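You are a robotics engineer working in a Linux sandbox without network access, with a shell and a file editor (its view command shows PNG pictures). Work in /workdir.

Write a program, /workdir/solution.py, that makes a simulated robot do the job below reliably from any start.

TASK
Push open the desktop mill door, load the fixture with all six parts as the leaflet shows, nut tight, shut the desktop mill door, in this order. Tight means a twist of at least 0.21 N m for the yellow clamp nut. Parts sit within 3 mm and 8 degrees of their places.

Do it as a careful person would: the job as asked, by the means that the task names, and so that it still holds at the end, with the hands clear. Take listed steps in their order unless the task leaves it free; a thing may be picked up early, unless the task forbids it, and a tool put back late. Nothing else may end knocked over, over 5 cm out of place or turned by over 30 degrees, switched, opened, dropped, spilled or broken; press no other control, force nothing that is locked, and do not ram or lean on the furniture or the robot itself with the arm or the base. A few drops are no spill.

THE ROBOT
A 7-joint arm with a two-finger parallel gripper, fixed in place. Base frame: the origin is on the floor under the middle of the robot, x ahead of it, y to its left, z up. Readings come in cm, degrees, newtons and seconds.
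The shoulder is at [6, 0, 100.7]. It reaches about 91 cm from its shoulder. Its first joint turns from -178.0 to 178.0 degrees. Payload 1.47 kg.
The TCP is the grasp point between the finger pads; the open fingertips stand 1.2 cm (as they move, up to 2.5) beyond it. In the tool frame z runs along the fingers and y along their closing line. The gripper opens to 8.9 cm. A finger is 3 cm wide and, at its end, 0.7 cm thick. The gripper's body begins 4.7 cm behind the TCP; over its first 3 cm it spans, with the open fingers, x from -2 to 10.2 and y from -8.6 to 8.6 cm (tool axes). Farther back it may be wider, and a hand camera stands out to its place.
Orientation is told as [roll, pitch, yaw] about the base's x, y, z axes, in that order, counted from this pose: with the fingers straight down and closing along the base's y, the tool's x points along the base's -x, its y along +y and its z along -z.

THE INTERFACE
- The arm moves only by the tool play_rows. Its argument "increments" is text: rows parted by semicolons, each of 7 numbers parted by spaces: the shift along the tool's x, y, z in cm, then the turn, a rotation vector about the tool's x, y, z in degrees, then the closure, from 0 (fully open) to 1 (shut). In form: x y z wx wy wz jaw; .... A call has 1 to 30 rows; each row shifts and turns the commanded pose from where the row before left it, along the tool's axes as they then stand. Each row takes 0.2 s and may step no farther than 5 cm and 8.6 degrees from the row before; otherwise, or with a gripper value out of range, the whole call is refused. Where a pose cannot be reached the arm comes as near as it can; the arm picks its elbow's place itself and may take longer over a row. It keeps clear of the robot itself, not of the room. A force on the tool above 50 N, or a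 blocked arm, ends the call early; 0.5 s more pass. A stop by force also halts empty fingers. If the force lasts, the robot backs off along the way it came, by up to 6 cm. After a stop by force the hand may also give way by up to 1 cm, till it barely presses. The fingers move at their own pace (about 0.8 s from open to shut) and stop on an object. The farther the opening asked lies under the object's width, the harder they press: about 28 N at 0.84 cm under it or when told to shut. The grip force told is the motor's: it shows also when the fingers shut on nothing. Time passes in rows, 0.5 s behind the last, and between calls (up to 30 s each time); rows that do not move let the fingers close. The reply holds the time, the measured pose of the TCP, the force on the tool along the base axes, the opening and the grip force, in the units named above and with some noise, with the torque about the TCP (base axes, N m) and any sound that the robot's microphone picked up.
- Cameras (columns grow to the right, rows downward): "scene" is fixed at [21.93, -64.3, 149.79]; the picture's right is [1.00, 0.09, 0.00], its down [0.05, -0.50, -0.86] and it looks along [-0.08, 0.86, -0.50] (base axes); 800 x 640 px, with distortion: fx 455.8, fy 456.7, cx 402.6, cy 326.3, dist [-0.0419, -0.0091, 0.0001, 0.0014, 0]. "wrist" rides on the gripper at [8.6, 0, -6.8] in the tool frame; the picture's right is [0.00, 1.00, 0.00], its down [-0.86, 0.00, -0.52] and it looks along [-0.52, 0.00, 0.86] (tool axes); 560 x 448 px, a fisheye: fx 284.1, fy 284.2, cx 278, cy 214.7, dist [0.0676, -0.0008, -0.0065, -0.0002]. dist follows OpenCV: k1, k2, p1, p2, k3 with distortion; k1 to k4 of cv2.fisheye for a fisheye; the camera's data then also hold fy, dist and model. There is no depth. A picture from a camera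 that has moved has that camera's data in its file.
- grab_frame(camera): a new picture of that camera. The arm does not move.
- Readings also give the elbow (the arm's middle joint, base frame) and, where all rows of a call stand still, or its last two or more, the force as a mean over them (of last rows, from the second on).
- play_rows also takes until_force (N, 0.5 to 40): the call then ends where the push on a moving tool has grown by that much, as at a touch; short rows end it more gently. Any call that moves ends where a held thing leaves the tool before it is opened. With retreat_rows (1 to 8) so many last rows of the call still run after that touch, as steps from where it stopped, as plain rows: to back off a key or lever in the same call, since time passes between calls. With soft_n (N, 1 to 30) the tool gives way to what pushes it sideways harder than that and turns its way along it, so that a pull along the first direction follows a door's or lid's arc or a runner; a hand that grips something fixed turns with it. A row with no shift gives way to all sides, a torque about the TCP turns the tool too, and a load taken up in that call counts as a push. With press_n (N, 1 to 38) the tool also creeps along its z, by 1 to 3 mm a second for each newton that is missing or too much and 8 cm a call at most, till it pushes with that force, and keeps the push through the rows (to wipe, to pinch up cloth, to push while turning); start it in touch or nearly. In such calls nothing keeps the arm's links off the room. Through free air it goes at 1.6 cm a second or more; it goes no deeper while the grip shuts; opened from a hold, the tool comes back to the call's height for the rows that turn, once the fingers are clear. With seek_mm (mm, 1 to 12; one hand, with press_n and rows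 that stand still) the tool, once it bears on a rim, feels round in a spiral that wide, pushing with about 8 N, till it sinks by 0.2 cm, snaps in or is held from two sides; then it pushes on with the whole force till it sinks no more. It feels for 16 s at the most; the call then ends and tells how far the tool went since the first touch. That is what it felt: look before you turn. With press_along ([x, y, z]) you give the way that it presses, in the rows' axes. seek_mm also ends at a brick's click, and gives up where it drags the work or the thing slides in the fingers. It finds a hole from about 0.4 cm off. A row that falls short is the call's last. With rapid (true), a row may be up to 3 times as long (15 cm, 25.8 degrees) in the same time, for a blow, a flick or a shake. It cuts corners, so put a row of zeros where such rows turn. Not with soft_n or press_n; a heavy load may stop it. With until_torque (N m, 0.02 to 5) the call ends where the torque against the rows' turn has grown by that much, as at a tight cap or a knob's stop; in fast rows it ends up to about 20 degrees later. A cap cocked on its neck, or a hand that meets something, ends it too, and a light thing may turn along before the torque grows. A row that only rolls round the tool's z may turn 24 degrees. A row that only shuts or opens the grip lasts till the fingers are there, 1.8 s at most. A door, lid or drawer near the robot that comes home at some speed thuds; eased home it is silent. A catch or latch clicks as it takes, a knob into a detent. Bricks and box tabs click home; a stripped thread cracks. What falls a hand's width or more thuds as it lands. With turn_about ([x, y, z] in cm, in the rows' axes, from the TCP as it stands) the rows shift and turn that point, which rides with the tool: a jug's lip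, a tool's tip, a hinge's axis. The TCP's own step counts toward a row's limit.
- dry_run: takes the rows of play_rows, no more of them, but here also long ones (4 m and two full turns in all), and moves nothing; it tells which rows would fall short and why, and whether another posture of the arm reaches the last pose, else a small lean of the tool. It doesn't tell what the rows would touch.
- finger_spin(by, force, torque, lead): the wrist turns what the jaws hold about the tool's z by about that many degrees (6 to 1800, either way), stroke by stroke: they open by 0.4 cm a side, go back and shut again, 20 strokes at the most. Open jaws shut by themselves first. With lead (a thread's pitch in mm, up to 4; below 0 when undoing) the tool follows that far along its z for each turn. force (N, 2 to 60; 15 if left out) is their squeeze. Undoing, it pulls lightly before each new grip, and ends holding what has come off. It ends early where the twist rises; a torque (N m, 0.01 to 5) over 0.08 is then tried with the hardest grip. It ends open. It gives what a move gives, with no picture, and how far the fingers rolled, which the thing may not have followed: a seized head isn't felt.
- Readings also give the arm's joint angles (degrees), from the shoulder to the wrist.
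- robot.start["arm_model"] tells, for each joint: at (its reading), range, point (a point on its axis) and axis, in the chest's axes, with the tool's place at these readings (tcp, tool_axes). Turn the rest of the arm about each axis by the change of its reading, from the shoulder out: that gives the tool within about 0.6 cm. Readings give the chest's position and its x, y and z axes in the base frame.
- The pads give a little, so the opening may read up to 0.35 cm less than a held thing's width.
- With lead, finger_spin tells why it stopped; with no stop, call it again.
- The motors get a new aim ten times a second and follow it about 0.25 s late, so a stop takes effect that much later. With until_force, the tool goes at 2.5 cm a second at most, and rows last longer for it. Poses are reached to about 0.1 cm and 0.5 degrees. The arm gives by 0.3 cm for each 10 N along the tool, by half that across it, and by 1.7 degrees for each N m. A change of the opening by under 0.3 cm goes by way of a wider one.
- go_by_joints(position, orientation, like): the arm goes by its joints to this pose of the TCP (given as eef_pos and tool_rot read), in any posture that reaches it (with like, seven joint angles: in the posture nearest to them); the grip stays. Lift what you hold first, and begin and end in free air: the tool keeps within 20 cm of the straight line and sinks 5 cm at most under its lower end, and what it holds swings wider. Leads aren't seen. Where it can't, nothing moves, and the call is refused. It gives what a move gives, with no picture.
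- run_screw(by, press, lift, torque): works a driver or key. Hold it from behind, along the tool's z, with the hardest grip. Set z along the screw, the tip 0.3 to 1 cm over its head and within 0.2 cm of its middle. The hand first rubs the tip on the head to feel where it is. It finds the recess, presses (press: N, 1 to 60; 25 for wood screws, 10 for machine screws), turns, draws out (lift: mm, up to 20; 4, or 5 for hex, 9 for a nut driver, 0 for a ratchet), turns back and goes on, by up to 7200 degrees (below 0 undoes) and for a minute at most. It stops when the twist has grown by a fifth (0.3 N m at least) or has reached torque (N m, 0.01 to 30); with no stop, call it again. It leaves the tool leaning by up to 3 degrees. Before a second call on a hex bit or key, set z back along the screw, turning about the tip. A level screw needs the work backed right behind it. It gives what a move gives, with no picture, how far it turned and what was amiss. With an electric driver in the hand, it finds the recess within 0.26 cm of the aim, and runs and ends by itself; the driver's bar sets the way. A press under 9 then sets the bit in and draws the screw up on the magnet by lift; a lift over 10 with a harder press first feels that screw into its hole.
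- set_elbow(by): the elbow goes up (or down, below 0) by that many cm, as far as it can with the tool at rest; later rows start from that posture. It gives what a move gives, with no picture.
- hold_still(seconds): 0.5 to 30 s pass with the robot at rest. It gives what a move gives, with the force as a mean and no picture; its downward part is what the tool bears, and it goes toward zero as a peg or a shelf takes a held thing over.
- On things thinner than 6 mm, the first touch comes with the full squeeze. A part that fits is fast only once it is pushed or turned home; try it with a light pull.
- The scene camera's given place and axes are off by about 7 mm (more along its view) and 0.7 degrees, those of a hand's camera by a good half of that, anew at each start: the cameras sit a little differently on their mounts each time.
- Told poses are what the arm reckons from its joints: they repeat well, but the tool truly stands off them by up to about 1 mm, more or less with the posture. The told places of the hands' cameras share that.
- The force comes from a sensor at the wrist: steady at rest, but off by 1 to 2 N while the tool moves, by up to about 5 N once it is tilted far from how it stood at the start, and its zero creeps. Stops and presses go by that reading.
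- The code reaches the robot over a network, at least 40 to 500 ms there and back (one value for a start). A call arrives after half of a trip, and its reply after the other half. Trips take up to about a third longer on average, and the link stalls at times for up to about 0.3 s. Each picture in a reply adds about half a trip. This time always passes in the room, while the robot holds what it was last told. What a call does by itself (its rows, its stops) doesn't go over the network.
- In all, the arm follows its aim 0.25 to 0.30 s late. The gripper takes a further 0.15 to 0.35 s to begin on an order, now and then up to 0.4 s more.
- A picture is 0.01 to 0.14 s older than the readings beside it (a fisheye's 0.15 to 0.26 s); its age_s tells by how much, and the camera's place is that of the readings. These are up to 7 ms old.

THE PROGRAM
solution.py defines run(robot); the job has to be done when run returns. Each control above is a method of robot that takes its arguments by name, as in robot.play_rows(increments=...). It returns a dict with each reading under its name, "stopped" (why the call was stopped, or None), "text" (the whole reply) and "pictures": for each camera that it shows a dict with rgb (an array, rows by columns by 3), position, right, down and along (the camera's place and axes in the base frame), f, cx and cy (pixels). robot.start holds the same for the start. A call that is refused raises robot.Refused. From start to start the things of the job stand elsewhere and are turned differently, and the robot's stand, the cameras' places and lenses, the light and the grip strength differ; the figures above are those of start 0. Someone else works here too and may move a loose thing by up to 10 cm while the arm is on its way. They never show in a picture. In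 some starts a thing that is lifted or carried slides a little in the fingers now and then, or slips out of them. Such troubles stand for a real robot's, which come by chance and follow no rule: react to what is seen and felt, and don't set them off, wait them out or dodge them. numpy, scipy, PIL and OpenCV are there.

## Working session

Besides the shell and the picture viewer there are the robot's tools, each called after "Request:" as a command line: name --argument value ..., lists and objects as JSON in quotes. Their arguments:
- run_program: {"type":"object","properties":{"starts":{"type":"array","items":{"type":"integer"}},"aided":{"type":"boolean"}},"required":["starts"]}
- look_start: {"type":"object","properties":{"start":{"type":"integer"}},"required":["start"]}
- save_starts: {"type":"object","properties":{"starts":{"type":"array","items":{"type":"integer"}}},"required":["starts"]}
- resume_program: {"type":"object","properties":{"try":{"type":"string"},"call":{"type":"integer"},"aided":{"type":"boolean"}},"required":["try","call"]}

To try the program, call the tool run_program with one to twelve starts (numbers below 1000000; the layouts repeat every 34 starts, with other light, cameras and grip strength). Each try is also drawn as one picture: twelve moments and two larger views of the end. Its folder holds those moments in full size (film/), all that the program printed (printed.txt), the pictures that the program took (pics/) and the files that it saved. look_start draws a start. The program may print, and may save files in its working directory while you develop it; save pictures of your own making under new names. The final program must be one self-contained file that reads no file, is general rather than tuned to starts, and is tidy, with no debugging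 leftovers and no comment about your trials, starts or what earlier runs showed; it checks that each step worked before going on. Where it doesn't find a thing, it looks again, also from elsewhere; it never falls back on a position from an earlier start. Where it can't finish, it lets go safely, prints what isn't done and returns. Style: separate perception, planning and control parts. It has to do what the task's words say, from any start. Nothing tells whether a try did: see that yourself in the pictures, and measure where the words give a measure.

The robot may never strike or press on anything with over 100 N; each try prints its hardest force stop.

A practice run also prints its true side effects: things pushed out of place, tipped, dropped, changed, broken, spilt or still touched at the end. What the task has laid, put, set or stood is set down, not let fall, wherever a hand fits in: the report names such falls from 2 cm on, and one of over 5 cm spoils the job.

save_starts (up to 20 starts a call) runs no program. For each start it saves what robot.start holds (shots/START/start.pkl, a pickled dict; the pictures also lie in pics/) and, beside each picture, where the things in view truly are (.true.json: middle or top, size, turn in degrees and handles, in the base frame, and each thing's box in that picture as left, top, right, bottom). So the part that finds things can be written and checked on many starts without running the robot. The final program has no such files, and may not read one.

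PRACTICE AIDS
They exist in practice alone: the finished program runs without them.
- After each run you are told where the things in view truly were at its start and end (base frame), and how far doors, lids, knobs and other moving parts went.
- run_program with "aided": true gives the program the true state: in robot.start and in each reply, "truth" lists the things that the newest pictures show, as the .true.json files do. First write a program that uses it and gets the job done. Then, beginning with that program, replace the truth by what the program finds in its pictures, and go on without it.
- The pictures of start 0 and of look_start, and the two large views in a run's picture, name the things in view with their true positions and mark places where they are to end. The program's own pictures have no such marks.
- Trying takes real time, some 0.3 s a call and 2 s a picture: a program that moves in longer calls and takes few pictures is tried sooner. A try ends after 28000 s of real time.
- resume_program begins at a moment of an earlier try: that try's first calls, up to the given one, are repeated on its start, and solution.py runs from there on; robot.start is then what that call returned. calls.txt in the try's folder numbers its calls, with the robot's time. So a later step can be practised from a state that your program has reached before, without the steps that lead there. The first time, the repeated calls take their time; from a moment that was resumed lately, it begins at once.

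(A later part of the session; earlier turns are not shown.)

```bash
cd /workdir; cat dev/src/2_perception.py
```

```text
# ======================================================================================
# Perception: from pictures to poses
# ======================================================================================

Fit = namedtuple("Fit", "pose quality views")
COLOUR_FLOOR = {"red": 0.22, "yellow": 0.16, "blue": 0.3}
COLOUR_EDGE_INSET = 0.4  # px by which a colour's edge lies inside the true outline
EDGE_NOISE = 0.5  # px


class View:
    """One picture, with its camera's pose and lens and the boxes of the hand that stand in it."""

    def __init__(self, picture, camera=None, tool=None, opening=FULL_OPENING):
        self.camera = told_camera(picture) if camera is None else camera
        self.tool, self.opening = tool, opening
        self.hand = [] if tool is None else placed(tool, hand_shadow(opening))
        self.focal = np.array([picture["f"], picture.get("fy", picture["f"])])
        self.centre = np.array([picture["cx"], picture["cy"]])
        self.fisheye = picture.get("model") == "fisheye"
        self.dist = np.r_[picture.get("dist", []), np.zeros(5)][:5]
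        rgb = np.asarray(picture["rgb"], np.float32)
        self.size = np.array(rgb.shape[1::-1])
        greys = rgb[::4, ::4].reshape(-1, 3)
        greys = np.vstack([greys[(greys.min(1) > 40) & (greys.max(1) < 245)], np.ones((1, 3), np.float32)])
        tints = greys / greys.mean(1, keepdims=True)
        rgb = rgb / np.median(tints[np.ptp(tints, axis=1) < 0.35], axis=0)
        red, green, blue = np.moveaxis(rgb, 2, 0)
        self.brightness = rgb.max(2)
        self.chroma = {"red": red - green - 1.5 * np.maximum(green - blue, 0),
                       "yellow": np.minimum(red, green) - blue, "blue": blue - red}
        self.purity = {name: cv2.GaussianBlur(chroma / (rgb.mean(2) + 20), (0, 0), 0.6)
                       for name, chroma in self.chroma.items()}

    @property
    def eye(self):
        return self.camera[:3, 3]

    def mask(self, colour):
        return self.purity[colour] > COLOUR_FLOOR[colour]

    def project(self, points):
        local = (points - self.eye) @ self.camera[:3, :3]
        k = self.dist
        if self.fisheye:
            radius = length(local[..., :2]) + 1e-12
            angle = np.minimum(np.arctan2(radius, local[..., 2]), 1.6)
            bent = angle * np.polyval([k[3], k[2], k[1], k[0], 1], angle ** 2)
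            flat = local[..., :2] * (bent / radius)[..., None]
        else:
            depth = np.maximum(local[..., 2], length(local[..., :2]) / 1.6 + 1e-9)
            x, y = local[..., 0] / depth, local[..., 1] / depth
            r2 = x * x + y * y
            radial = np.polyval([k[4], k[1], k[0], 1], r2)
            flat = np.stack([x * radial + 2 * k[2] * x * y + k[3] * (r2 + 2 * x * x),
                             y * radial + 2 * k[3] * x * y + k[2] * (r2 + 2 * y * y)], -1)
        return flat * self.focal + self.centre

    def on_level(self, pixels, z):
        """The points at height z that these pixels show."""
        flat = ((np.asarray(pixels, float) - self.centre) / self.focal).reshape(-1, 1, 2)
        if self.fisheye:
            flat = cv2.fisheye.undistortPoints(flat, np.eye(3), self.dist[:4])
        else:
            flat = cv2.undistortPoints(flat, np.eye(3), self.dist)
        rays = np.c_[flat[:, 0], np.ones(len(flat))] @ self.camera[:3, :3].T
        return self.eye + rays * ((z - self.eye[2]) / np.minimum(rays[:, 2], -1e-3))[:, None]

    def shows(self, points, boxes=(), border=4):
        pixels = self.project(points)
        inside = ((pixels > border) & (pixels < self.size - 1 - border)).all(1)
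        if self.fisheye:
            inside &= length((pixels - self.centre) / self.focal) < 1.1
        return inside & ~hidden(self.eye, points, self.hand + list(boxes))


def told_camera(picture):
    axes = np.c_[picture["right"], picture["down"], picture["along"]]
    return make_pose(picture["position"], Rotation.from_matrix(axes).as_matrix())


def hand_shadow(opening):
    """The boxes of the hand that its own camera sees."""
    fingers = [Box(box.pose, box.half + (0.12, 0.0, 0.12)) for box in finger_boxes(opening + 0.2)]
    return fingers + body_boxes(opening)[:4] + [make_box(-2.2, 2.2, -5.1, 5.1, -7.7, -4.7)]


def sample(image, pixels):
    return ndimage.map_coordinates(image, [pixels[..., 1], pixels[..., 0]], order=1, output=float)


def find_edges(image, pixels, normals, reach, least):
    """Where the image falls most steeply along each normal: the offsets, and which are clear edges."""
    steps = np.arange(-reach - 2, reach + 2.01, 0.25)
    profiles = sample(image, pixels[:, None] + steps[:, None] * normals[:, None])
    slope = -4 * ndimage.gaussian_filter1d(profiles, 3, axis=1, order=1, mode="nearest")
    peak = slope[:, 8:-8].argmax(1) + 8
    before, at, after = (slope[np.arange(len(peak)), peak + i] for i in (-1, 0, 1))
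    between = 0.125 * (before - after) / np.minimum(before - 2 * at + after, -1e-9)
    return steps[peak] + np.clip(between, -0.25, 0.25), (at > least) & (at >= before) & (at >= after)


def colour_edges(colour):
    """An edge finder for the rim of a coloured thing."""
    def finder(view, pixels, normals, reach):
        rough, found = find_edges(np.minimum(view.purity[colour], 0.9), pixels, normals, reach, 0.04)
        fine, sharp = find_edges(view.chroma[colour], pixels + rough[:, None] * normals, normals, 1.25, 2.0)
        return rough + np.where(sharp, fine + COLOUR_EDGE_INSET, 0.0), found
    return finder


def dark_edges(view, pixels, normals, reach):
    """An edge finder for the rim of a dark thing."""
    return find_edges(-view.brightness, pixels, normals, reach, 5.0)


def silhouette(view, vertices):
    """Points on the outline of a convex body, with the directions along it and out of it."""
    middle = vertices.mean(0)
    ahead = unit(middle - view.eye)
    across = unit(np.cross(view.camera[:3, 1], ahead))
    rays = vertices - view.eye
    flat = np.c_[rays @ across, rays @ np.cross(ahead, across)] / np.maximum(rays @ ahead, 0.1)[:, None]
    flat *= view.focal[0]
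    hull = cv2.convexHull(flat.astype(np.float32), returnPoints=False).ravel()
    ends = np.roll(hull, -1)
    sides = length(flat[ends] - flat[hull])
    run = np.r_[0, np.cumsum(sides)]
    count = int(np.clip(run[-1] / 3, 24, 120))
    at = (np.arange(count) + 0.5) * run[-1] / count
    side = np.searchsorted(run, at) - 1
    along = vertices[ends[side]] - vertices[hull[side]]
    points = vertices[hull[side]] + along * ((at - run[side]) / sides[side])[:, None]
    return points, along, points - middle


def body_outline(bodies, boxes=()):
    """The outline of convex bodies, as far as the hand and the boxes leave it in view."""
    def outline(view, pose):
        pieces = [silhouette(view, apply(pose, body)) for body in bodies]
        points, along, outward = (np.vstack(piece) for piece in zip(*pieces))
        seen = view.shows(points, boxes)
        seen &= seen.mean() > 0.35
        return points[seen], along[seen], outward[seen]
    return outline


def fit_pose(views, outline, finder, start, spread, reaches, axes=np.eye(3)):
    """Moves a pose until its outline lies on the pictures' edges.

    spread: how far it may be from the start, along and about the axes. reaches: how many pixels
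    each round searches. The quality is the share of the outline that ends up on an edge.
    """
    spread, change, pose = np.array(spread, float), np.zeros(6), start
    shares = []
    for reach in reaches:
        normal_matrix, gradient = np.diag(spread ** -2), -change / spread ** 2
        shares = []
        for view in views:
            points, along, outward = outline(view, pose)
            if not len(points):
                continue
            pixels = view.project(points)
            slopes = np.stack([view.project(points + 1e-3 * axis) - pixels for axis in np.eye(3)], -1) * 1e3
            normals = unit(np.einsum("nij,nj->ni", slopes, along))[:, ::-1] * (1, -1)
            normals *= np.sign(np.einsum("ni,nij,nj->n", normals, slopes, outward))[:, None]
            offsets, found = finder(view, pixels, normals, reach)
            shares.append(np.mean(found & (np.abs(offsets) < 1.5)))
            pull = np.einsum("ni,nij->nj", normals, slopes)
            jacobian = np.c_[pull @ axes, np.radians(np.cross(points - pose[:3, 3], pull) @ axes)]
            weights = found / (1 + (3 * offsets / reach) ** 2) / EDGE_NOISE ** 2
            normal_matrix += jacobian.T @ (jacobian * weights[:, None])
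            gradient += jacobian.T @ (weights * offsets)
        change += np.linalg.solve(normal_matrix, gradient)
        pose = make_pose(start[:3, 3] + axes @ change[:3], turn(axes @ change[3:]) @ start[:3, :3])
    return Fit(pose, np.mean(shares) if shares else 0.0, len(shares))


# ---- The hand camera's mount, from the fingers' edges


def finger_outline(view, pose):
    tip, inner = fingertip(view.opening) - 0.06, view.opening / 2 + 0.01
    edges = (((1.5, inner + 0.28, tip), (1.5, inner + 0.55, tip), (0, 0, 1)),
             ((1.5, inner + 0.725, tip - 0.25), (1.5, inner + 0.725, tip - 1.4), (0, 1, 0)),
             ((1.0, inner, tip), (-1.0, inner, tip), (0, -1, 1)),
             ((-1.45, inner, tip - 0.6), (-1.45, inner, tip - 3.0), (-1, -1, 0)))
    edges = np.array([np.array(edge) * (1, side, 1) for side in (1, -1) for edge in edges])
    points = np.vstack([np.linspace(a, b, 6) for a, b, _ in edges])
    along, outward = np.repeat(edges[:, 1] - edges[:, 0], 6, 0), np.repeat(edges[:, 2], 6, 0)
    return apply(pose, points), along @ pose[:3, :3].T, outward @ pose[:3, :3].T


def fit_fingers(views):
    """Where the fingers appear in views given in the tool frame; the mount is off by the inverse."""
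    steps = np.arange(-1.8, 1.81, 0.15)
    shifts = np.stack(np.meshgrid(steps, steps, steps), -1).reshape(-1, 3)
    scores = np.zeros(len(shifts))
    for view in views:
        points, _, outward = (array[1::3] for array in finger_outline(view, np.eye(4)))
        points = points + shifts[:, None]
        image = np.log(view.brightness + 5)
        contrast = (sample(image, view.project(points + 0.12 * outward))
                    - sample(image, view.project(points - 0.12 * outward)))
        scores += np.clip(contrast, -0.6, 0.6).mean(1)
    start = make_pose(shifts[scores.argmax()])
    return fit_pose(views, finger_outline, dark_edges, start, [0.5] * 3 + [0.4] * 3, (5, 4, 3, 2, 2))


# ---- The mill, its handle and its fixture, and the leaflet


def marks(colour, weight, xs, ys, zs):
    return [(colour, weight, np.array(point, float)) for point in itertools.product(xs, ys, zs)]


def mill_marks():
    """Points of the mill that are blue (weight over zero) and points next to them that are not."""
    along_wall, along_band = np.arange(-10, 17, 3.7), np.arange(-16, 48, 4.5)
    return (marks("blue", 0.6, along_wall, [-18.3], [5, 12, 18.5]) + marks("blue", 1, along_wall, [-17.6], [20.6])
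            + marks("blue", 1, [17.6], along_band, [30.3]) + marks("blue", 1, [-15.1], [-12.7], [12, 18.5])
            + marks("blue", -0.8, along_wall, [-13.5], [20.6]) + marks("blue", -0.6, along_wall, [-20], [0])
            + marks("blue", -0.8, [-15, 21], [-18.3], [5, 12, 18.5])
            + marks("blue", -0.5, [17.6], along_band, [23]) + marks("blue", -0.5, [21], along_band, [33]))


def leaflet_marks():
    """Points of the leaflet's drawings that are coloured, and points between them that are not."""
    yellow = ((12.5, 11.5), (7.7, 15), (8.6, 6.3), (6.6, -0.1), (9.5, 2.5), (4, -8.3), (7.2, -8.3),
              (4, -17.3), (7.2, -17.3), (5.6, -12.7), (20.9, -3.5), (20, -7.5))
    blue = ((3.3, 17), (2.7, 13), (8.6, 4.4), (7.6, 0.8), (5.6, -10.2), (5.6, -15.3), (20.9, -15.2))
    plain = ((12.5, 16), (7.7, 11), (4, 4), (4, -4), (12.5, -4), (10, -12.7), (12.5, -17), (17, 15), (17, 3))
    spots = ([("yellow", 1, s) for s in yellow] + [("blue", 1, s) for s in blue]
             + [(colour, -1, s) for s in plain for colour in ("yellow", "blue")])
    return [(colour, weight, apply(SHEET, (*spot, 0))) for colour, weight, spot in spots]


def match_marks(views, pattern, centre, span, step, yaws):
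    """The upright pose near a centre at which a pattern of marks agrees best with the pictures."""
    inner = int(span / step)
    margin = int(max(length(point[:2]) for _, _, point in pattern) / step) + 2
    offsets = np.arange(-inner - margin, inner + margin + 1) * step
    grid = centre + np.stack(np.meshgrid(offsets, offsets, [0.0], indexing="ij"), -1)[:, :, 0]
    layers = {(colour, z): sum(sample(view.mask(colour).astype(np.float32), view.project(grid + z * UP))
                               for view in views)
              for colour, z in {(colour, point[2]) for colour, _, point in pattern}}
    best = Fit(None, -np.inf, len(views))
    for yaw in yaws:
        score, rotation = 0.0, turn(UP * yaw)
        for colour, weight, point in pattern:
            i, j = np.rint((rotation @ point)[:2] / step).astype(int) + margin
            score = score + weight * layers[colour, point[2]][i:i + 2 * inner + 1, j:j + 2 * inner + 1]
        score /= len(views) * sum(max(weight, 0) for _, weight, _ in pattern)
        if score.max() > best.quality:
            i, j = np.unravel_index(score.argmax(), score.shape)
            best = Fit(make_pose(grid[i + margin, j + margin], rotation), score.max(), len(views))
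    return best


def search_mill(views):
    rough = match_marks(views, mill_marks(), UP * TABLE_HEIGHT, 90, 1.5, np.arange(0, 360, 4)).pose
    return match_marks(views, mill_marks(), rough[:3, 3], 4, 0.5, heading(rough[:3, 0]) + np.arange(-5, 5.1))


def handle_body():
    return np.vstack([ring(HANDLE_RADIUS, z, 16) for z in (-HANDLE_HALF_LENGTH, HANDLE_HALF_LENGTH)])


def fit_mill(views, scene):
    """The mill's pose from the outlines of its blue wall and its handle."""
    bodies = [corners(SIDE_WALL), handle_body() + HANDLE + (0, scene.door, 0)]
    door = placed(scene.mill @ make_pose((1.5, scene.door + 1.5, 0)), [DOOR])
    return fit_pose(views, body_outline(bodies, door), colour_edges("blue"), scene.mill,
                    (2, 2, 1e-3, 1e-3, 1e-3, 3), (16, 12, 8, 5, 4, 3))


def measure_door(views, scene):
    """How far the door stands open, from where its handle is; None if the handle is not seen."""
    slides = np.arange(-1.5, DOOR_TRAVEL + 1.6, 0.1)
    axis = HANDLE + np.linspace(-4, 4, 9)[:, None] * UP + slides[:, None, None] * (0, 1, 0)
    scores = []
    for view in views:
        blue = view.mask("blue").astype(np.float32)
        shares = [sample(blue, view.project(apply(scene.mill, axis + (0, side, 0)))).mean(1)
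                  for side in (0, -1.6, 1.6)]
        scores.append(shares[0] - (shares[1] + shares[2]) / 2)
    total = ndimage.gaussian_filter1d(np.sum(scores, 0), 4)
    best = total.argmax()
    return slides[best] if max(score[best] for score in scores) > 0.45 else None


def holes_outline(view, pose):
    rim = ring(PIN_HOLE_RADIUS, 0.0, 24)
    points = apply(pose, np.vstack([hole + rim for hole in PIN_HOLES]))
    outward = np.vstack([rim, rim]) @ pose[:3, :3].T
    seen = view.shows(points, placed(pose, [STUD, PEGS]))
    return points[seen], np.cross(UP, outward)[seen], outward[seen]


def fit_fixture(views, mill):
    """The mill's pose from the fixture's two dark pin holes."""
    steps = np.arange(-1.5, 1.51, 0.1)
    guesses = np.array([mill @ flat_pose(x, y, 0, yaw) for x in steps for y in steps for yaw in (-2, 0, 2)])
    scores = np.zeros(len(guesses))
    for view, hole in itertools.product(views, PIN_HOLES):
        for radius, sign in ((0.25, -1), (0.7, 1)):
            points = np.einsum("gij,nj->gni", guesses[:, :3, :3], hole + ring(radius, 0.0, 8))
            levels = np.log(sample(view.brightness, view.project(points + guesses[:, None, :3, 3])) + 5)
            scores += sign * (levels.min(1) if sign > 0 else levels.mean(1))
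    return fit_pose(views, holes_outline, dark_edges, guesses[scores.argmax()],
                    (0.5, 0.5, 0.004, 1e-3, 1e-3, 2), (4, 3, 2, 2))


def search_leaflet(views, scene):
    fit = match_marks(views, leaflet_marks(), scene.point(18, -45, 0), 22, 0.7, scene.yaw + np.arange(-36, 37, 3))
    return fit.pose if fit.quality * len(views) > 0.6 else None


# ---- The parts


def fit_part(views, kind, start, spread, reaches, boxes=(), axes=np.eye(3)):
    body = kind.solid if kind is NUT else kind.body
    return fit_pose(views, body_outline([body], boxes), colour_edges(kind.colour), start, spread, reaches, axes)


def blobs(view, colour):
    """The pixels of each patch of a colour."""
    mask = cv2.morphologyEx(view.mask(colour).astype(np.uint8), cv2.MORPH_OPEN, np.ones((3, 3), np.uint8))
    count, labels, stats, _ = cv2.connectedComponentsWithStats(mask, connectivity=4)
    return [np.argwhere(labels == i)[:, ::-1] for i in range(1, count) if stats[i, cv2.CC_STAT_AREA] >= 30]


def resting_guesses(view, pixels, kind, scene):
    """The poses in which a resting part would make about this patch of the picture."""
    thinned = pixels[::len(pixels) // 300 + 1]
    for support, rest in itertools.product(scene.supports(), kind.rests()):
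        top = support.pose[2, 3] + support.half[2]
        patch = view.on_level(thinned, top + kind.depth(rest))
        middle = patch.mean(0)
        foot = np.array([[middle[0], middle[1], top + 0.1]])
        if (box_distance(foot, support)[0] > 1.0 or min(box_distance(foot, b)[0] for b in scene.supports()) < 0
                or length(middle[:2]) > 110 or not view.shows(middle[None], scene.walls())[0]):
            continue
        poses = [make_pose(middle, turn(UP * yaw) @ rest) for yaw in range(0, 180, 12)]
        hull = cv2.convexHull(pixels.astype(np.float32))
        overlaps = []
        for pose in poses[:1] if kind.round and abs(rest[2, 2]) > 0.5 else poses:
            shape = cv2.convexHull(view.project(apply(pose, kind.body)).astype(np.float32))
            shared = cv2.intersectConvexConvex(hull, shape)[0]
            overlaps.append(shared / (cv2.contourArea(hull) + cv2.contourArea(shape) - shared + 1e-9))
        if max(overlaps) > 0.55:
            yield poses[int(np.argmax(overlaps))]


def foot_contrast(views, pose):
    """How much darker or brighter than its surroundings the place of a pin's steel shank is."""
    total = 0.0
    for view in views:
        axis = apply(pose, [(0, 0, z) for z in (-1.5, -1.7, -1.9, -2.05)])
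        if view.shows(axis).all() and not hidden(view.eye, axis[-1:], placed(pose, PIN.boxes[:1]))[0]:
            across = unit(np.cross(pose[:3, 2], axis[0] - view.eye))
            band = axis + np.linspace(-0.8, 0.8, 17)[:, None, None] * across
            profile = np.log(sample(view.brightness, view.project(band)).mean(1) + 5)
            total += np.abs(np.diff(profile)).sum() - abs(profile[-1] - profile[0])
    return total


def settle_ends(views, kind, pose):
    """A pin's head looks the same from both ends: point a lying one the way its shank is seen."""
    if kind is not PIN or abs(kind.lean(pose) - 90) > 45:
        return pose
    return max((pose, pose @ make_pose(rotation=turn((180, 0, 0)))), key=lambda p: foot_contrast(views, p))


def explain_blob(views, view, pixels, colour, scene):
    """The part that makes this patch and agrees with the other views, or None."""
    best, best_score = None, 0.6
    for kind in (kind for kind in KINDS if kind.colour == colour):
        for guess in resting_guesses(view, pixels, kind, scene):
            for tilt, penalty in ((0.02, 0.0), (15.0, 0.12)):
                fit = fit_part(views, kind, guess, (1, 1, 0.005 + tilt / 30, tilt, tilt, 15), (6, 4, 3, 2, 2),
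                               scene.walls())
                score = fit.quality - penalty - 0.08 * (kind.lean(fit.pose) > 45) - 0.15 * (fit.views < 2)
                if score > best_score:
                    best, best_score = Part(kind, settle_ends(views, kind, fit.pose)), score
                if fit.quality > 0.88:
                    break
    return best


def find_parts(views, scene):
    """The loose parts that the views show."""
    parts, seated = [], list(scene.seated.values())
    for view, colour in itertools.product(views, COLOUR_FLOOR):
        for pixels in blobs(view, colour):
            far = view.on_level(pixels.mean(0), scene.mill[2, 3] - 1)
            known = [part for part in parts + seated if part.kind.colour == colour]
            if hidden(view.eye, far, [Box(part.pose, part.kind.half + 0.3) for part in known])[0]:
                continue
            part = explain_blob(views, view, pixels, colour, scene)
            if part and all(box_distance(part.position[None], k.boxes()[0])[0] > 0.3 for k in known):
                parts.append(part)
    return parts


def track_part(view, part, scene):
    """A closer measure of a resting part whose place is about known."""
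    yaw = 0.01 if part.kind.round and abs(part.pose[2, 2]) > 0.95 else 8
    boxes = scene.walls() + [box for other in scene.loose if other is not part for box in other.boxes()]
    return fit_part([view], part.kind, part.pose, (0.6, 0.6, 0.005, 0.02, 0.02, yaw), (14, 9, 5, 3, 2, 2), boxes)


def fit_held(view, kind, grip):
    """The pose of the held part in the tool frame. It can only move between the pads, most likely downward."""
    closing = view.tool[:3, 1]
    across = unit(np.cross(UP, closing))
    axes = np.c_[across, closing, np.cross(across, closing)]

    def best(spread):
        starts = [shifted(view.tool @ grip, slide * axes[:, 2]) for slide in (0.0, 0.8)]
        fits = [fit_part([view], kind, start, spread, (12, 8, 5, 3, 2, 2), axes=axes) for start in starts]
        return max(fits, key=lambda fit: fit.quality)

    sunk, free = best((0.015, 0.005, 0.4, 0.05, 0.2, 0.05)), best((0.1, 0.005, 0.4, 0.05, 3.0, 0.05))
    fit = sunk if sunk.quality > free.quality - (0.35 if kind.round else 0.1) else free
    return fit._replace(pose=inverse(view.tool) @ fit.pose)


def fit_seated(views, kind, pose, boxes):
    """A part at about this place in the fixture, whether it is right down or not."""
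    spread = (0.015, 0.015, 0.3, 0.3, 0.3, 0.01) if kind.round else (0.1, 0.1, 0.05, 0.5, 0.5, 3.0)
    return fit_part(views, kind, pose, spread, (8, 5, 4, 3, 2, 2), boxes)
```

```bash
cd /workdir; cat dev/src/3_planning.py
```

```text
# ======================================================================================
# Planning: from poses to grasps and routes
# ======================================================================================

Place = namedtuple("Place", "pose entry slack")
Plan = namedtuple("Plan", "part grasp width place cost")
Held = namedtuple("Held", "kind grip width")
Setting = namedtuple("Setting", "pose rise cost")
Leg = namedtuple("Leg", "poses near")

HOVER = 5.0  # the hand comes straight down from this height
GRASP_PLAY, RELEASE_PLAY = 1.2, 0.5  # by how much the fingers stand wider than the part
CAGE_OPENING = 4.6
FINGER_MARGIN, BODY_MARGIN, NEAR = 0.1, 0.5, 1.0
ROW_SHIFT, ROW_TURN = 2.5, 7.0
STEEPEST_LEAN = 63.0


def box_gaps(poses, moving, fixed, far=2.5):
    """For each pose and each box that moves with it, the gap to the nearest fixed box (separating axes)."""
    own = poses[:, None] @ np.array([box.pose for box in moving])
    own_half = np.array([box.half for box in moving])
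    gaps = np.full(own.shape[:2], far)
    for box in fixed:
        i, j = np.nonzero(box_distance(own[..., :3, 3], box) - length(own_half) < gaps)
        if len(i):
            local = inverse(box.pose) @ own[i, j]
            sides = local[:, :3, :3].transpose(0, 2, 1)
            crossed = unit(np.cross(sides[:, :, None], np.eye(3)).reshape(-1, 9, 3))
            axes = np.concatenate([np.broadcast_to(np.eye(3), sides.shape), sides, crossed], 1)
            apart = (np.abs(axes @ local[:, :3, 3:]) - np.abs(axes @ local[:, :3, :3]) @ own_half[j, :, None])[..., 0]
            gaps[i, j] = np.minimum(gaps[i, j], (apart - np.abs(axes) @ box.half).max(1))
    return gaps


class Kinematics:
    """The arm's reach. A station is a tool pose as x, y, z, unwound yaw and lean about x and y."""

    EASY = np.array([(-160, 160), (-95, 100), (-80, 80), (50, 168), (-130, 130), (-50, 140), (-145, 145)])
    SPARE = np.array([12, 15, 40, 10, 40, 30, 24])

    def __init__(self, start):
        model = start["arm_model"]
        chest = make_pose(start["chest position"], np.transpose(start["chest axes"]))
        self.angles = np.array(model["at"])
        self.points = apply(chest, model["point"])
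        self.axes = unit(np.array(model["axis"]) @ chest[:3, :3].T)
        self.tool = chest @ make_pose(model["tcp"], np.transpose(model["tool_axes"]))
        self.shoulder = self.points[1]

    def stations(self, poses, roll=0.0):
        """The yaw is unwound so that the last joint stands within half a turn of roll."""
        ahead = poses[..., :3, 2]
        lean = unit(np.cross(ahead, UP)) * angle_between(ahead, -UP)[..., None]
        middle = heading(poses[..., :3, 3] - self.shoulder) - 180 - roll
        yaw = middle + wrap(heading(-(turn(-lean) @ poses[..., :3, :3])[..., 0]) - middle)
        return np.concatenate([poses[..., :3, 3], yaw[..., None], lean[..., :2]], -1)

    @staticmethod
    def poses(stations):
        lean = turn(stations[:, 4:] @ np.eye(2, 3))
        return make_pose(stations[:, :3], lean @ turn(stations[:, 3:4] * UP) @ FINGERS_DOWN)

    def forward(self, angles):
        """The tool's poses, and the points and axes of the joints."""
        frames, points, axes = np.tile(np.eye(4), (len(angles), 1, 1)), [], []
        for point, axis, change in zip(self.points, self.axes, (angles - self.angles).T):
            points.append(frames[:, :3] @ np.r_[point, 1])
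            axes.append(frames[:, :3, :3] @ axis)
            rotation = turn(change[:, None] * axis)
            frames = frames @ make_pose(point - rotation @ point, rotation)
        return frames @ self.tool, np.stack(points, 1), np.stack(axes, 1)

    def solve(self, stations):
        """With the elbow up: the strain (1 at the limit of reach or of a joint) and the joints' points."""
        goals = self.poses(stations)
        bearing = heading(stations[:, :3] - self.shoulder)
        angles = np.tile([0.0, 15, 0, 110, 0, 55, 0], (len(stations), 1))
        angles[:, 0], angles[:, 6] = bearing, bearing - 180 - stations[:, 3]
        upright = np.array([0, 0, 4e-4, 0, 1e-4, 0, 0])
        for _ in range(14):
            tools, points, axes = self.forward(angles)
            miss = np.c_[goals[:, :3, 3] - tools[:, :3, 3],
                         0.4 * turn_vector(goals[:, :3, :3] @ tools[:, :3, :3].transpose(0, 2, 1))]
            slopes = np.concatenate([np.radians(np.cross(axes, tools[:, None, :3, 3] - points)), 0.4 * axes], 2)
            step = np.linalg.solve(slopes @ slopes.transpose(0, 2, 1) + np.diag(upright / 8 + 2e-4),
                                   slopes @ miss[..., None] - (upright / 8 * angles)[..., None])[..., 0]
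            angles += step / np.maximum(1, np.abs(step).max(1, keepdims=True) / 20)
        beyond = np.maximum(self.EASY[:, 0] - angles, angles - self.EASY[:, 1]) / self.SPARE
        return np.maximum(beyond.max(1), 0) + 2 * np.maximum(length(miss) - 0.3, 0), points


def grasp_choices(part):
    """Tool poses whose pads get a good hold of the part, with their costs, for each width of the part."""
    kind, rotation = part.kind, part.pose[:3, :3]
    if kind.round:
        closings = {2 * kind.half[0]: ring(1, 0, 24)}
        touch = np.linspace(-0.95, 0.95, 20)[:, None] * UP * kind.half
        offsets, least_hold = (0, -0.5, 0.5, -1.0, 1.0), 0.4
    else:
        closings = {2 * half: np.array([axis, -axis]) for half, axis in zip(kind.half, np.eye(3))}
        touch = np.array(list(itertools.product(np.linspace(-0.9, 0.9, 10), repeat=3))) * kind.half
        offsets, least_hold = (0, -0.5, 0.5, -1.3, 1.3, -2.2, 2.2), 0.12
    for width, directions in closings.items():
        tip, poses, costs = fingertip(width), [], []
        for closing in directions @ rotation.T:
            if abs(closing[2]) > 0.55:
                continue
            side = unit(np.cross(UP, closing))
            down = np.cross(side, closing)
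            underside = (kind.body @ rotation.T @ down).max()
            lifts = {kind.finger_lift: 0.0, 0.22: 0.3} if kind.lean(part.pose) < 45 else {0.22: 0.0, 1.2: 0.0}
            for pitch in (0, -10, 10, -20, 20, -30, 30, -45, 45, -60, 60):
                axes = np.c_[side, closing, down] @ turn((0, pitch, 0))
                for offset, (lift, extra) in itertools.product(offsets, lifts.items()):
                    depth = min(underside, 3.7 - underside) - lift - FINGER_HALF_WIDTH * abs(axes[:, 0] @ down)
                    poses.append(make_pose(part.position + offset * side + depth * down - tip * axes[:, 2], axes))
                    costs.append(extra + 0.7 * abs(offset) + 6 * max(width + GRASP_PLAY - FULL_OPENING, 0))
        if poses:
            poses = np.array(poses)
            local = (inverse(poses) @ part.pose)[:, :3] @ np.c_[touch, np.ones(len(touch))].T
            hold = ((np.abs(local[:, 0]) < FINGER_HALF_WIDTH) & (local[:, 2] < tip)).mean(1)
            good = hold >= least_hold
            yield width, poses[good], (np.array(costs) + 2 * least_hold / np.maximum(hold, 0.01))[good]


def grasp_opening(width):
    return min(width + GRASP_PLAY, FULL_OPENING)


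class Planner:
    def __init__(self, kinematics, scene):
        self.kinematics, self.scene = kinematics, scene
        self.failures = []  # tool poses at which something went wrong; they are shunned

    # ---- What a pose costs

    def slack(self, poses, opening, obstacles, held=None):
        """By how much the hand and what it holds stay clear, beyond their margins."""
        boxes = finger_boxes(opening) + body_boxes(opening)
        margins = [FINGER_MARGIN if box.pose[2, 3] > -4.5 else BODY_MARGIN for box in boxes]
        if held:
            boxes += placed(held.grip, held.kind.boxes)
            margins += [FINGER_MARGIN] * len(held.kind.boxes)
        return (box_gaps(poses, boxes, obstacles) - margins).min(1)

    def strain(self, stations):
        """Zero where the arm is at ease; over 1 where it is out of reach or its links come near the mill."""
        strain, joints = self.kinematics.solve(stations)
        ahead = self.kinematics.poses(stations)[:, :3, 2]
        balls = [(joints[:, 3] + share * (joints[:, 5] - joints[:, 3]), 7.0) for share in (0, 0.3, 0.6, 0.8)]
        balls += [(joints[:, 5], 6.0)] + [(stations[:, :3] - back * ahead, 4.6) for back in (20, 25)]
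        centres, radii = np.array([ball[0] for ball in balls]), np.array([[ball[1]] for ball in balls])
        solids = self.scene.walls() + placed(self.scene.mill, [TABLE])
        gap = np.min([(box_distance(centres, box) - radii).min(0) for box in solids], 0)
        return np.maximum(strain, (3.0 - gap) / 2.2)

    def shunned(self, poses):
        """How many of the failures lie near each pose."""
        return sum((length(poses[:, :3, 3] - bad[:3, 3]) < 2.5)
                   & (np.einsum("nij,ij->n", poses[:, :3, :3], bad[:3, :3]) > 2.9) for bad in self.failures)

    def rate(self, poses, opening, obstacles, heights=(0.0, HOVER / 2, HOVER), roomy=0.6):
        """The cost of coming straight down to each pose; infinite where that can't be done."""
        lean = angle_between(poses[:, :3, 2], -UP)
        costs = np.where(lean < STEEPEST_LEAN, lean / 20 + (lean / 30) ** 2 + 4 * self.shunned(poses), np.inf)
        for height in heights:
            live = np.isfinite(costs)
            slack = self.slack(shifted(poses[live], height * UP), opening, obstacles)
            costs[live] += np.where(slack < 0, np.inf, np.maximum(1 - slack / roomy, 0))
        for height in {heights[0], heights[-1]}:
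            live = np.isfinite(costs)
            if live.any():
                strain = self.strain(self.kinematics.stations(shifted(poses[live], height * UP)))
                costs[live] += np.where(strain > 1, np.inf, 1.5 * strain)
        return costs

    def turning(self, poses, yaw):
        """A small cost for the wrist's turn from an unwound yaw."""
        return np.abs(self.kinematics.stations(poses)[:, 3] - yaw) / 200

    def wrist_yaw(self, point, yaw):
        """The unwound yaw of a hand at this point that is turned by yaw against the mill."""
        return self.kinematics.stations(make_pose(point, turn(UP * (self.scene.yaw + yaw)) @ FINGERS_DOWN))[3]

    # ---- Looking, and the door

    def look_pose(self, target, distance, yaw, camera):
        """A tool pose whose camera has the target in the part of its picture that the fingers leave free."""
        tilt = np.cross(unit((target - self.kinematics.shoulder) * (1, 1, 0)), UP)
        rotations = np.array([turn(tilt * lean) @ turn(UP * (self.scene.yaw + spin)) @ FINGERS_DOWN
                              for lean in (0, -15, 15, 30, 45) for spin in range(0, 360, 15)])
        sights = rotations @ (-0.33, 0, 0.94)
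        for away in (distance, distance + 8, distance + 16):
            eyes = target - away * sights
            poses = make_pose(eyes - rotations @ camera, rotations)
            costs = self.rate(poses, FULL_OPENING, self.scene.obstacles(), (-1.5, 0.0), roomy=1.5)
            costs += 4 * self.turning(poses, self.wrist_yaw(target, yaw))
            costs += 20 * hidden(target, eyes, self.scene.walls())
            if np.isfinite(costs.min()):
                return poses[costs.argmin()]
        raise Trouble("no place to look from")

    def cage_pose(self, slide):
        """A tool pose with the door's handle loosely between the fingers, that can follow it to slide."""
        scene = self.scene
        rotations = np.array([scene.mill[:3, :3] @ turn(UP * yaw) @ turn((roll, 0, 0)) @ turn((0, -pitch, 0))
                              @ turn(UP * flip) @ FINGERS_DOWN
                              for yaw in (0, -15, 15, 30) for roll in (0, 12, 24) for pitch in (0, 15, 30, 45)
                              for flip in (0, 180)])
        knob = scene.point(*HANDLE + (0, scene.door, HANDLE_HALF_LENGTH - 1.0))
        poses = make_pose(knob - rotations[:, :, 2] * (fingertip(CAGE_OPENING) - 1.5), rotations)
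        way = scene.mill[:3, 1] * (slide - scene.door + np.sign(slide - scene.door) * CAGE_OPENING / 2)
        costs = self.rate(poses, CAGE_OPENING, scene.obstacles()) + 2 * np.abs(poses[:, :3, 1] @ scene.mill[:3, 0])
        beside = placed(scene.mill, MILL_BODY + [DOOR])
        for share in (0.5, 1.0):
            costs += self.rate(shifted(poses, share * way), CAGE_OPENING, beside)
        if not np.isfinite(costs.min()):
            raise Trouble("the door's handle is out of reach")
        return poses[costs.argmin()]

    # ---- Grasping and setting down

    def settings(self, kind, grips, width, place, obstacles):
        """For each grip, the best tool pose that has the part at the place, and how far short of it to let go."""
        poses = (place.pose @ kind.symmetries() @ inverse(grips)[:, None]).reshape(-1, 4, 4)
        costs, rises = np.full(len(poses), np.inf), np.zeros(len(poses))
        for rise in np.arange(0, place.slack + 0.01, 0.2):
            left = np.nonzero(np.isinf(costs))[0]
            costs[left] = self.rate(shifted(poses[left], rise * UP), width + RELEASE_PLAY, obstacles) + 4 * rise
            rises[left] = rise
        costs += self.turning(poses, self.wrist_yaw(place.pose[:3, 3], -15))
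        best = costs.reshape(len(grips), -1).argmin(1) + np.arange(len(grips)) * (len(poses) // len(grips))
        return [Setting(poses[i], rises[i], costs[i]) for i in best]

    def setting(self, held, place):
        setting = self.settings(held.kind, held.grip[None], held.width, place, self.scene.obstacles())[0]
        return setting if np.isfinite(setting.cost) else None

    def grasps(self, part, obstacles):
        """The grasps that can be done, as (width, poses, costs) with the cheapest first."""
        groups = []
        for width, poses, costs in grasp_choices(part):
            costs = costs + self.rate(poses, grasp_opening(width), obstacles)
            costs += self.turning(poses, self.wrist_yaw(self.scene.point(0, 0, 0), -15))
            order = np.argsort(costs)[:np.isfinite(costs).sum()]
            groups.append((width, poses[order], costs[order]))
        return groups

    def pair(self, part, grasps, place, obstacles):
        """The cheapest of the grasps with which the part can be set on the place, or None."""
        best = None
        for width, poses, costs in grasps:
            for first in range(0, len(poses), 16):
                if best and costs[first] > best.cost - 2:
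                    break
                batch = poses[first:first + 16]
                settings = self.settings(part.kind, inverse(batch) @ part.pose, width, place, obstacles)
                totals = costs[first:first + 16] + [setting.cost for setting in settings]
                if totals.min() < (best.cost if best else np.inf):
                    best = Plan(part, batch[totals.argmin()], width, place, totals.min())
        return best

    def transfer(self, part, place):
        obstacles = self.scene.obstacles(without=part)
        return self.pair(part, self.grasps(part, obstacles), place, obstacles)

    def free_places(self, kind, rest, obstacles):
        """Places on the table with room round them, for a part in this resting rotation."""
        spots = apply(self.scene.mill, list(itertools.product(range(-14, 8, 3), range(-48, -29, 3), [0])))
        room = np.min([box_distance(spots + UP, box) for box in obstacles if box.half[0] < TABLE.half[0]], 0)
        reach = length((spots - self.kinematics.shoulder)[:, :2])
        for spot in spots[np.argsort(np.abs(reach - 46) / 8 - np.minimum(room, 9))[:3]]:
            for yaw in [0] if kind.round and abs(rest[2, 2]) > 0.5 else range(0, 360 if kind.round else 180, 45):
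                pose = make_pose(spot + UP * kind.depth(rest), turn(UP * (self.scene.yaw + yaw)) @ rest)
                yield Place(pose, 0.0, 0.25)

    def relay(self, part, place):
        """A plan that sets the part down where, or more nearly the way up that, it can be grasped for the place."""
        kind, obstacles = part.kind, self.scene.obstacles(without=part)
        grasps, nearer = self.grasps(part, obstacles), None
        for rest in kind.rests():
            for between in self.free_places(kind, rest, obstacles):
                plan = self.pair(part, grasps, between, obstacles)
                if plan:
                    moved = Part(kind, between.pose)
                    if place is None or self.pair(moved, self.grasps(moved, obstacles), place, obstacles):
                        return plan
                    nearer = nearer or plan
        return nearer

    def spin_pose(self, nut):
        """An upright tool pose round the nut, with the wrist free to roll both ways."""
        centre = nut.position + UP * (fingertip(2 * NUT.half[0]) - NUT.half[2] + 0.1)
        return make_pose(centre, turn(UP * (heading(centre - self.kinematics.shoulder) - 150)) @ FINGERS_DOWN)

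    # ---- Routes

    def waypoints(self, start, goal):
        """Stations between two stations: round the front of the side wall and over it."""
        scene = self.scene
        spots = [end[:3] + shift for end in (start, goal) for shift in (0 * UP, 5 * UP)]
        for end in (start, goal):
            x, y, z = scene.local(end[:3])
            spots += [scene.point(x, y, 29), scene.point(x, y, 39), scene.point(x, -33 if y < -17 else -2, z)]
        spots += [scene.point(*spot) for spot in (
            (-20, -27, 10), (-20, -9, 10), (-20, -27, 15), (-20, -8, 15), (-9, -2, 15),
            (-6, -34, 10), (-6, -33, 29), (-6, -3, 29), (-14, -18, 39))]
        bearing = heading(scene.point(-20, -18, 0) - self.kinematics.shoulder)
        yaws = [start[3], goal[3]] + [bearing - (bearing - scene.yaw - yaw) % 360 for yaw in (0, -30, -90, 90)]
        postures = [start[3:], goal[3:]] + [(yaw, 0, 0) for yaw in yaws]
        return np.array([np.r_[spot, posture] for spot in spots for posture in postures])

    def stretch(self, a, b, spare_room, leaving):
        """The straight way between two stations: its legs and its extra cost, infinite if it is barred."""
        rows = int(max(length(b[:3] - a[:3]) / ROW_SHIFT, (abs(b[3] - a[3]) + length(b[4:] - a[4:])) / ROW_TURN)) + 1
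        stations = np.linspace(a, b, 3 * rows + 1)
        poses = self.kinematics.poses(stations)
        slack, spare = spare_room(poses)
        if spare.min() < (min(spare[0], 0) if leaving else 0) - 0.05:
            return [], np.inf
        strain = self.strain(stations[::3])
        if strain.max() > (max(strain[0], 1) if leaving else 1) + 0.1:
            return [], np.inf
        near = ndimage.minimum_filter1d(slack, 7, mode="nearest")[2::3] < NEAR
        legs = [Leg([poses[3 * row + 3] for row in run], close)
                for close, run in itertools.groupby(range(rows), key=lambda row: near[row])]
        shunned = np.max(self.shunned(poses[len(poses) // 2 if leaving else 0:]))
        return legs, 2 * near.sum() + 2 * (strain ** 2).sum() + 60 * shunned

    def search_route(self, start, goal, opening, held, room):
        """The cheapest way through the waypoints, or None. Away from its ends it keeps this much room."""
        obstacles = self.scene.obstacles()

        def spare_room(poses):
            slack = self.slack(poses, opening, obstacles, held)
            away = np.minimum(length(poses[:, :3, 3] - start[:3]), length(poses[:, :3, 3] - goal[:3]))
            return slack, slack - room * np.clip(away / 10 - 0.2, 0, 1)

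        nodes = self.waypoints(start, goal)
        free = (spare_room(self.kinematics.poses(nodes))[1] > 0) & (self.strain(nodes) < 1.1)
        nodes = np.vstack([start, goal, nodes[free]])
        steps = nodes[:, None] - nodes
        heights = np.maximum((nodes[:, None, 2] + nodes[:, 2]) / 2 - TABLE_HEIGHT - 12, 0)
        costs = length(steps[..., :3]) * (1 + heights / 8 * bool(held)) + 0.1 * length(steps[..., 3:]) + 4
        costs[np.array([hidden(node[:3], nodes[:, :3], self.scene.walls()) for node in nodes])] = np.inf
        legs, untried = {}, np.ones(costs.shape, bool)
        while len(legs) < 1200:
            doubt = 1 + untried * (0.2 + len(legs) / 300)
            totals, before = dijkstra(costs * doubt, indices=0, return_predecessors=True)
            if np.isinf(totals[1]):
                break
            path = [1]
            while path[0] != 0:
                path.insert(0, before[path[0]])
            edges = list(zip(path, path[1:]))
            if not any(untried[edge] for edge in edges):
                return [leg for edge in edges for leg in legs[edge]]
            for a, b in (edge for edge in edges if untried[edge]):
                legs[a, b], extra = self.stretch(nodes[a], nodes[b], spare_room, leaving=a == 0)
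                costs[a, b], untried[a, b] = costs[a, b] + extra, False
        return None

    def route(self, start, roll, goal, opening, held=None):
        """The legs of a free way for the tool. A held part is kept low where there is room for that."""
        start, goal = self.kinematics.stations(start, roll), self.kinematics.stations(goal)
        for room in (NEAR, 0.3):
            legs = self.search_route(start, goal, opening, held, room)
            if legs:
                return legs
        raise Trouble("no free way for the hand")
```

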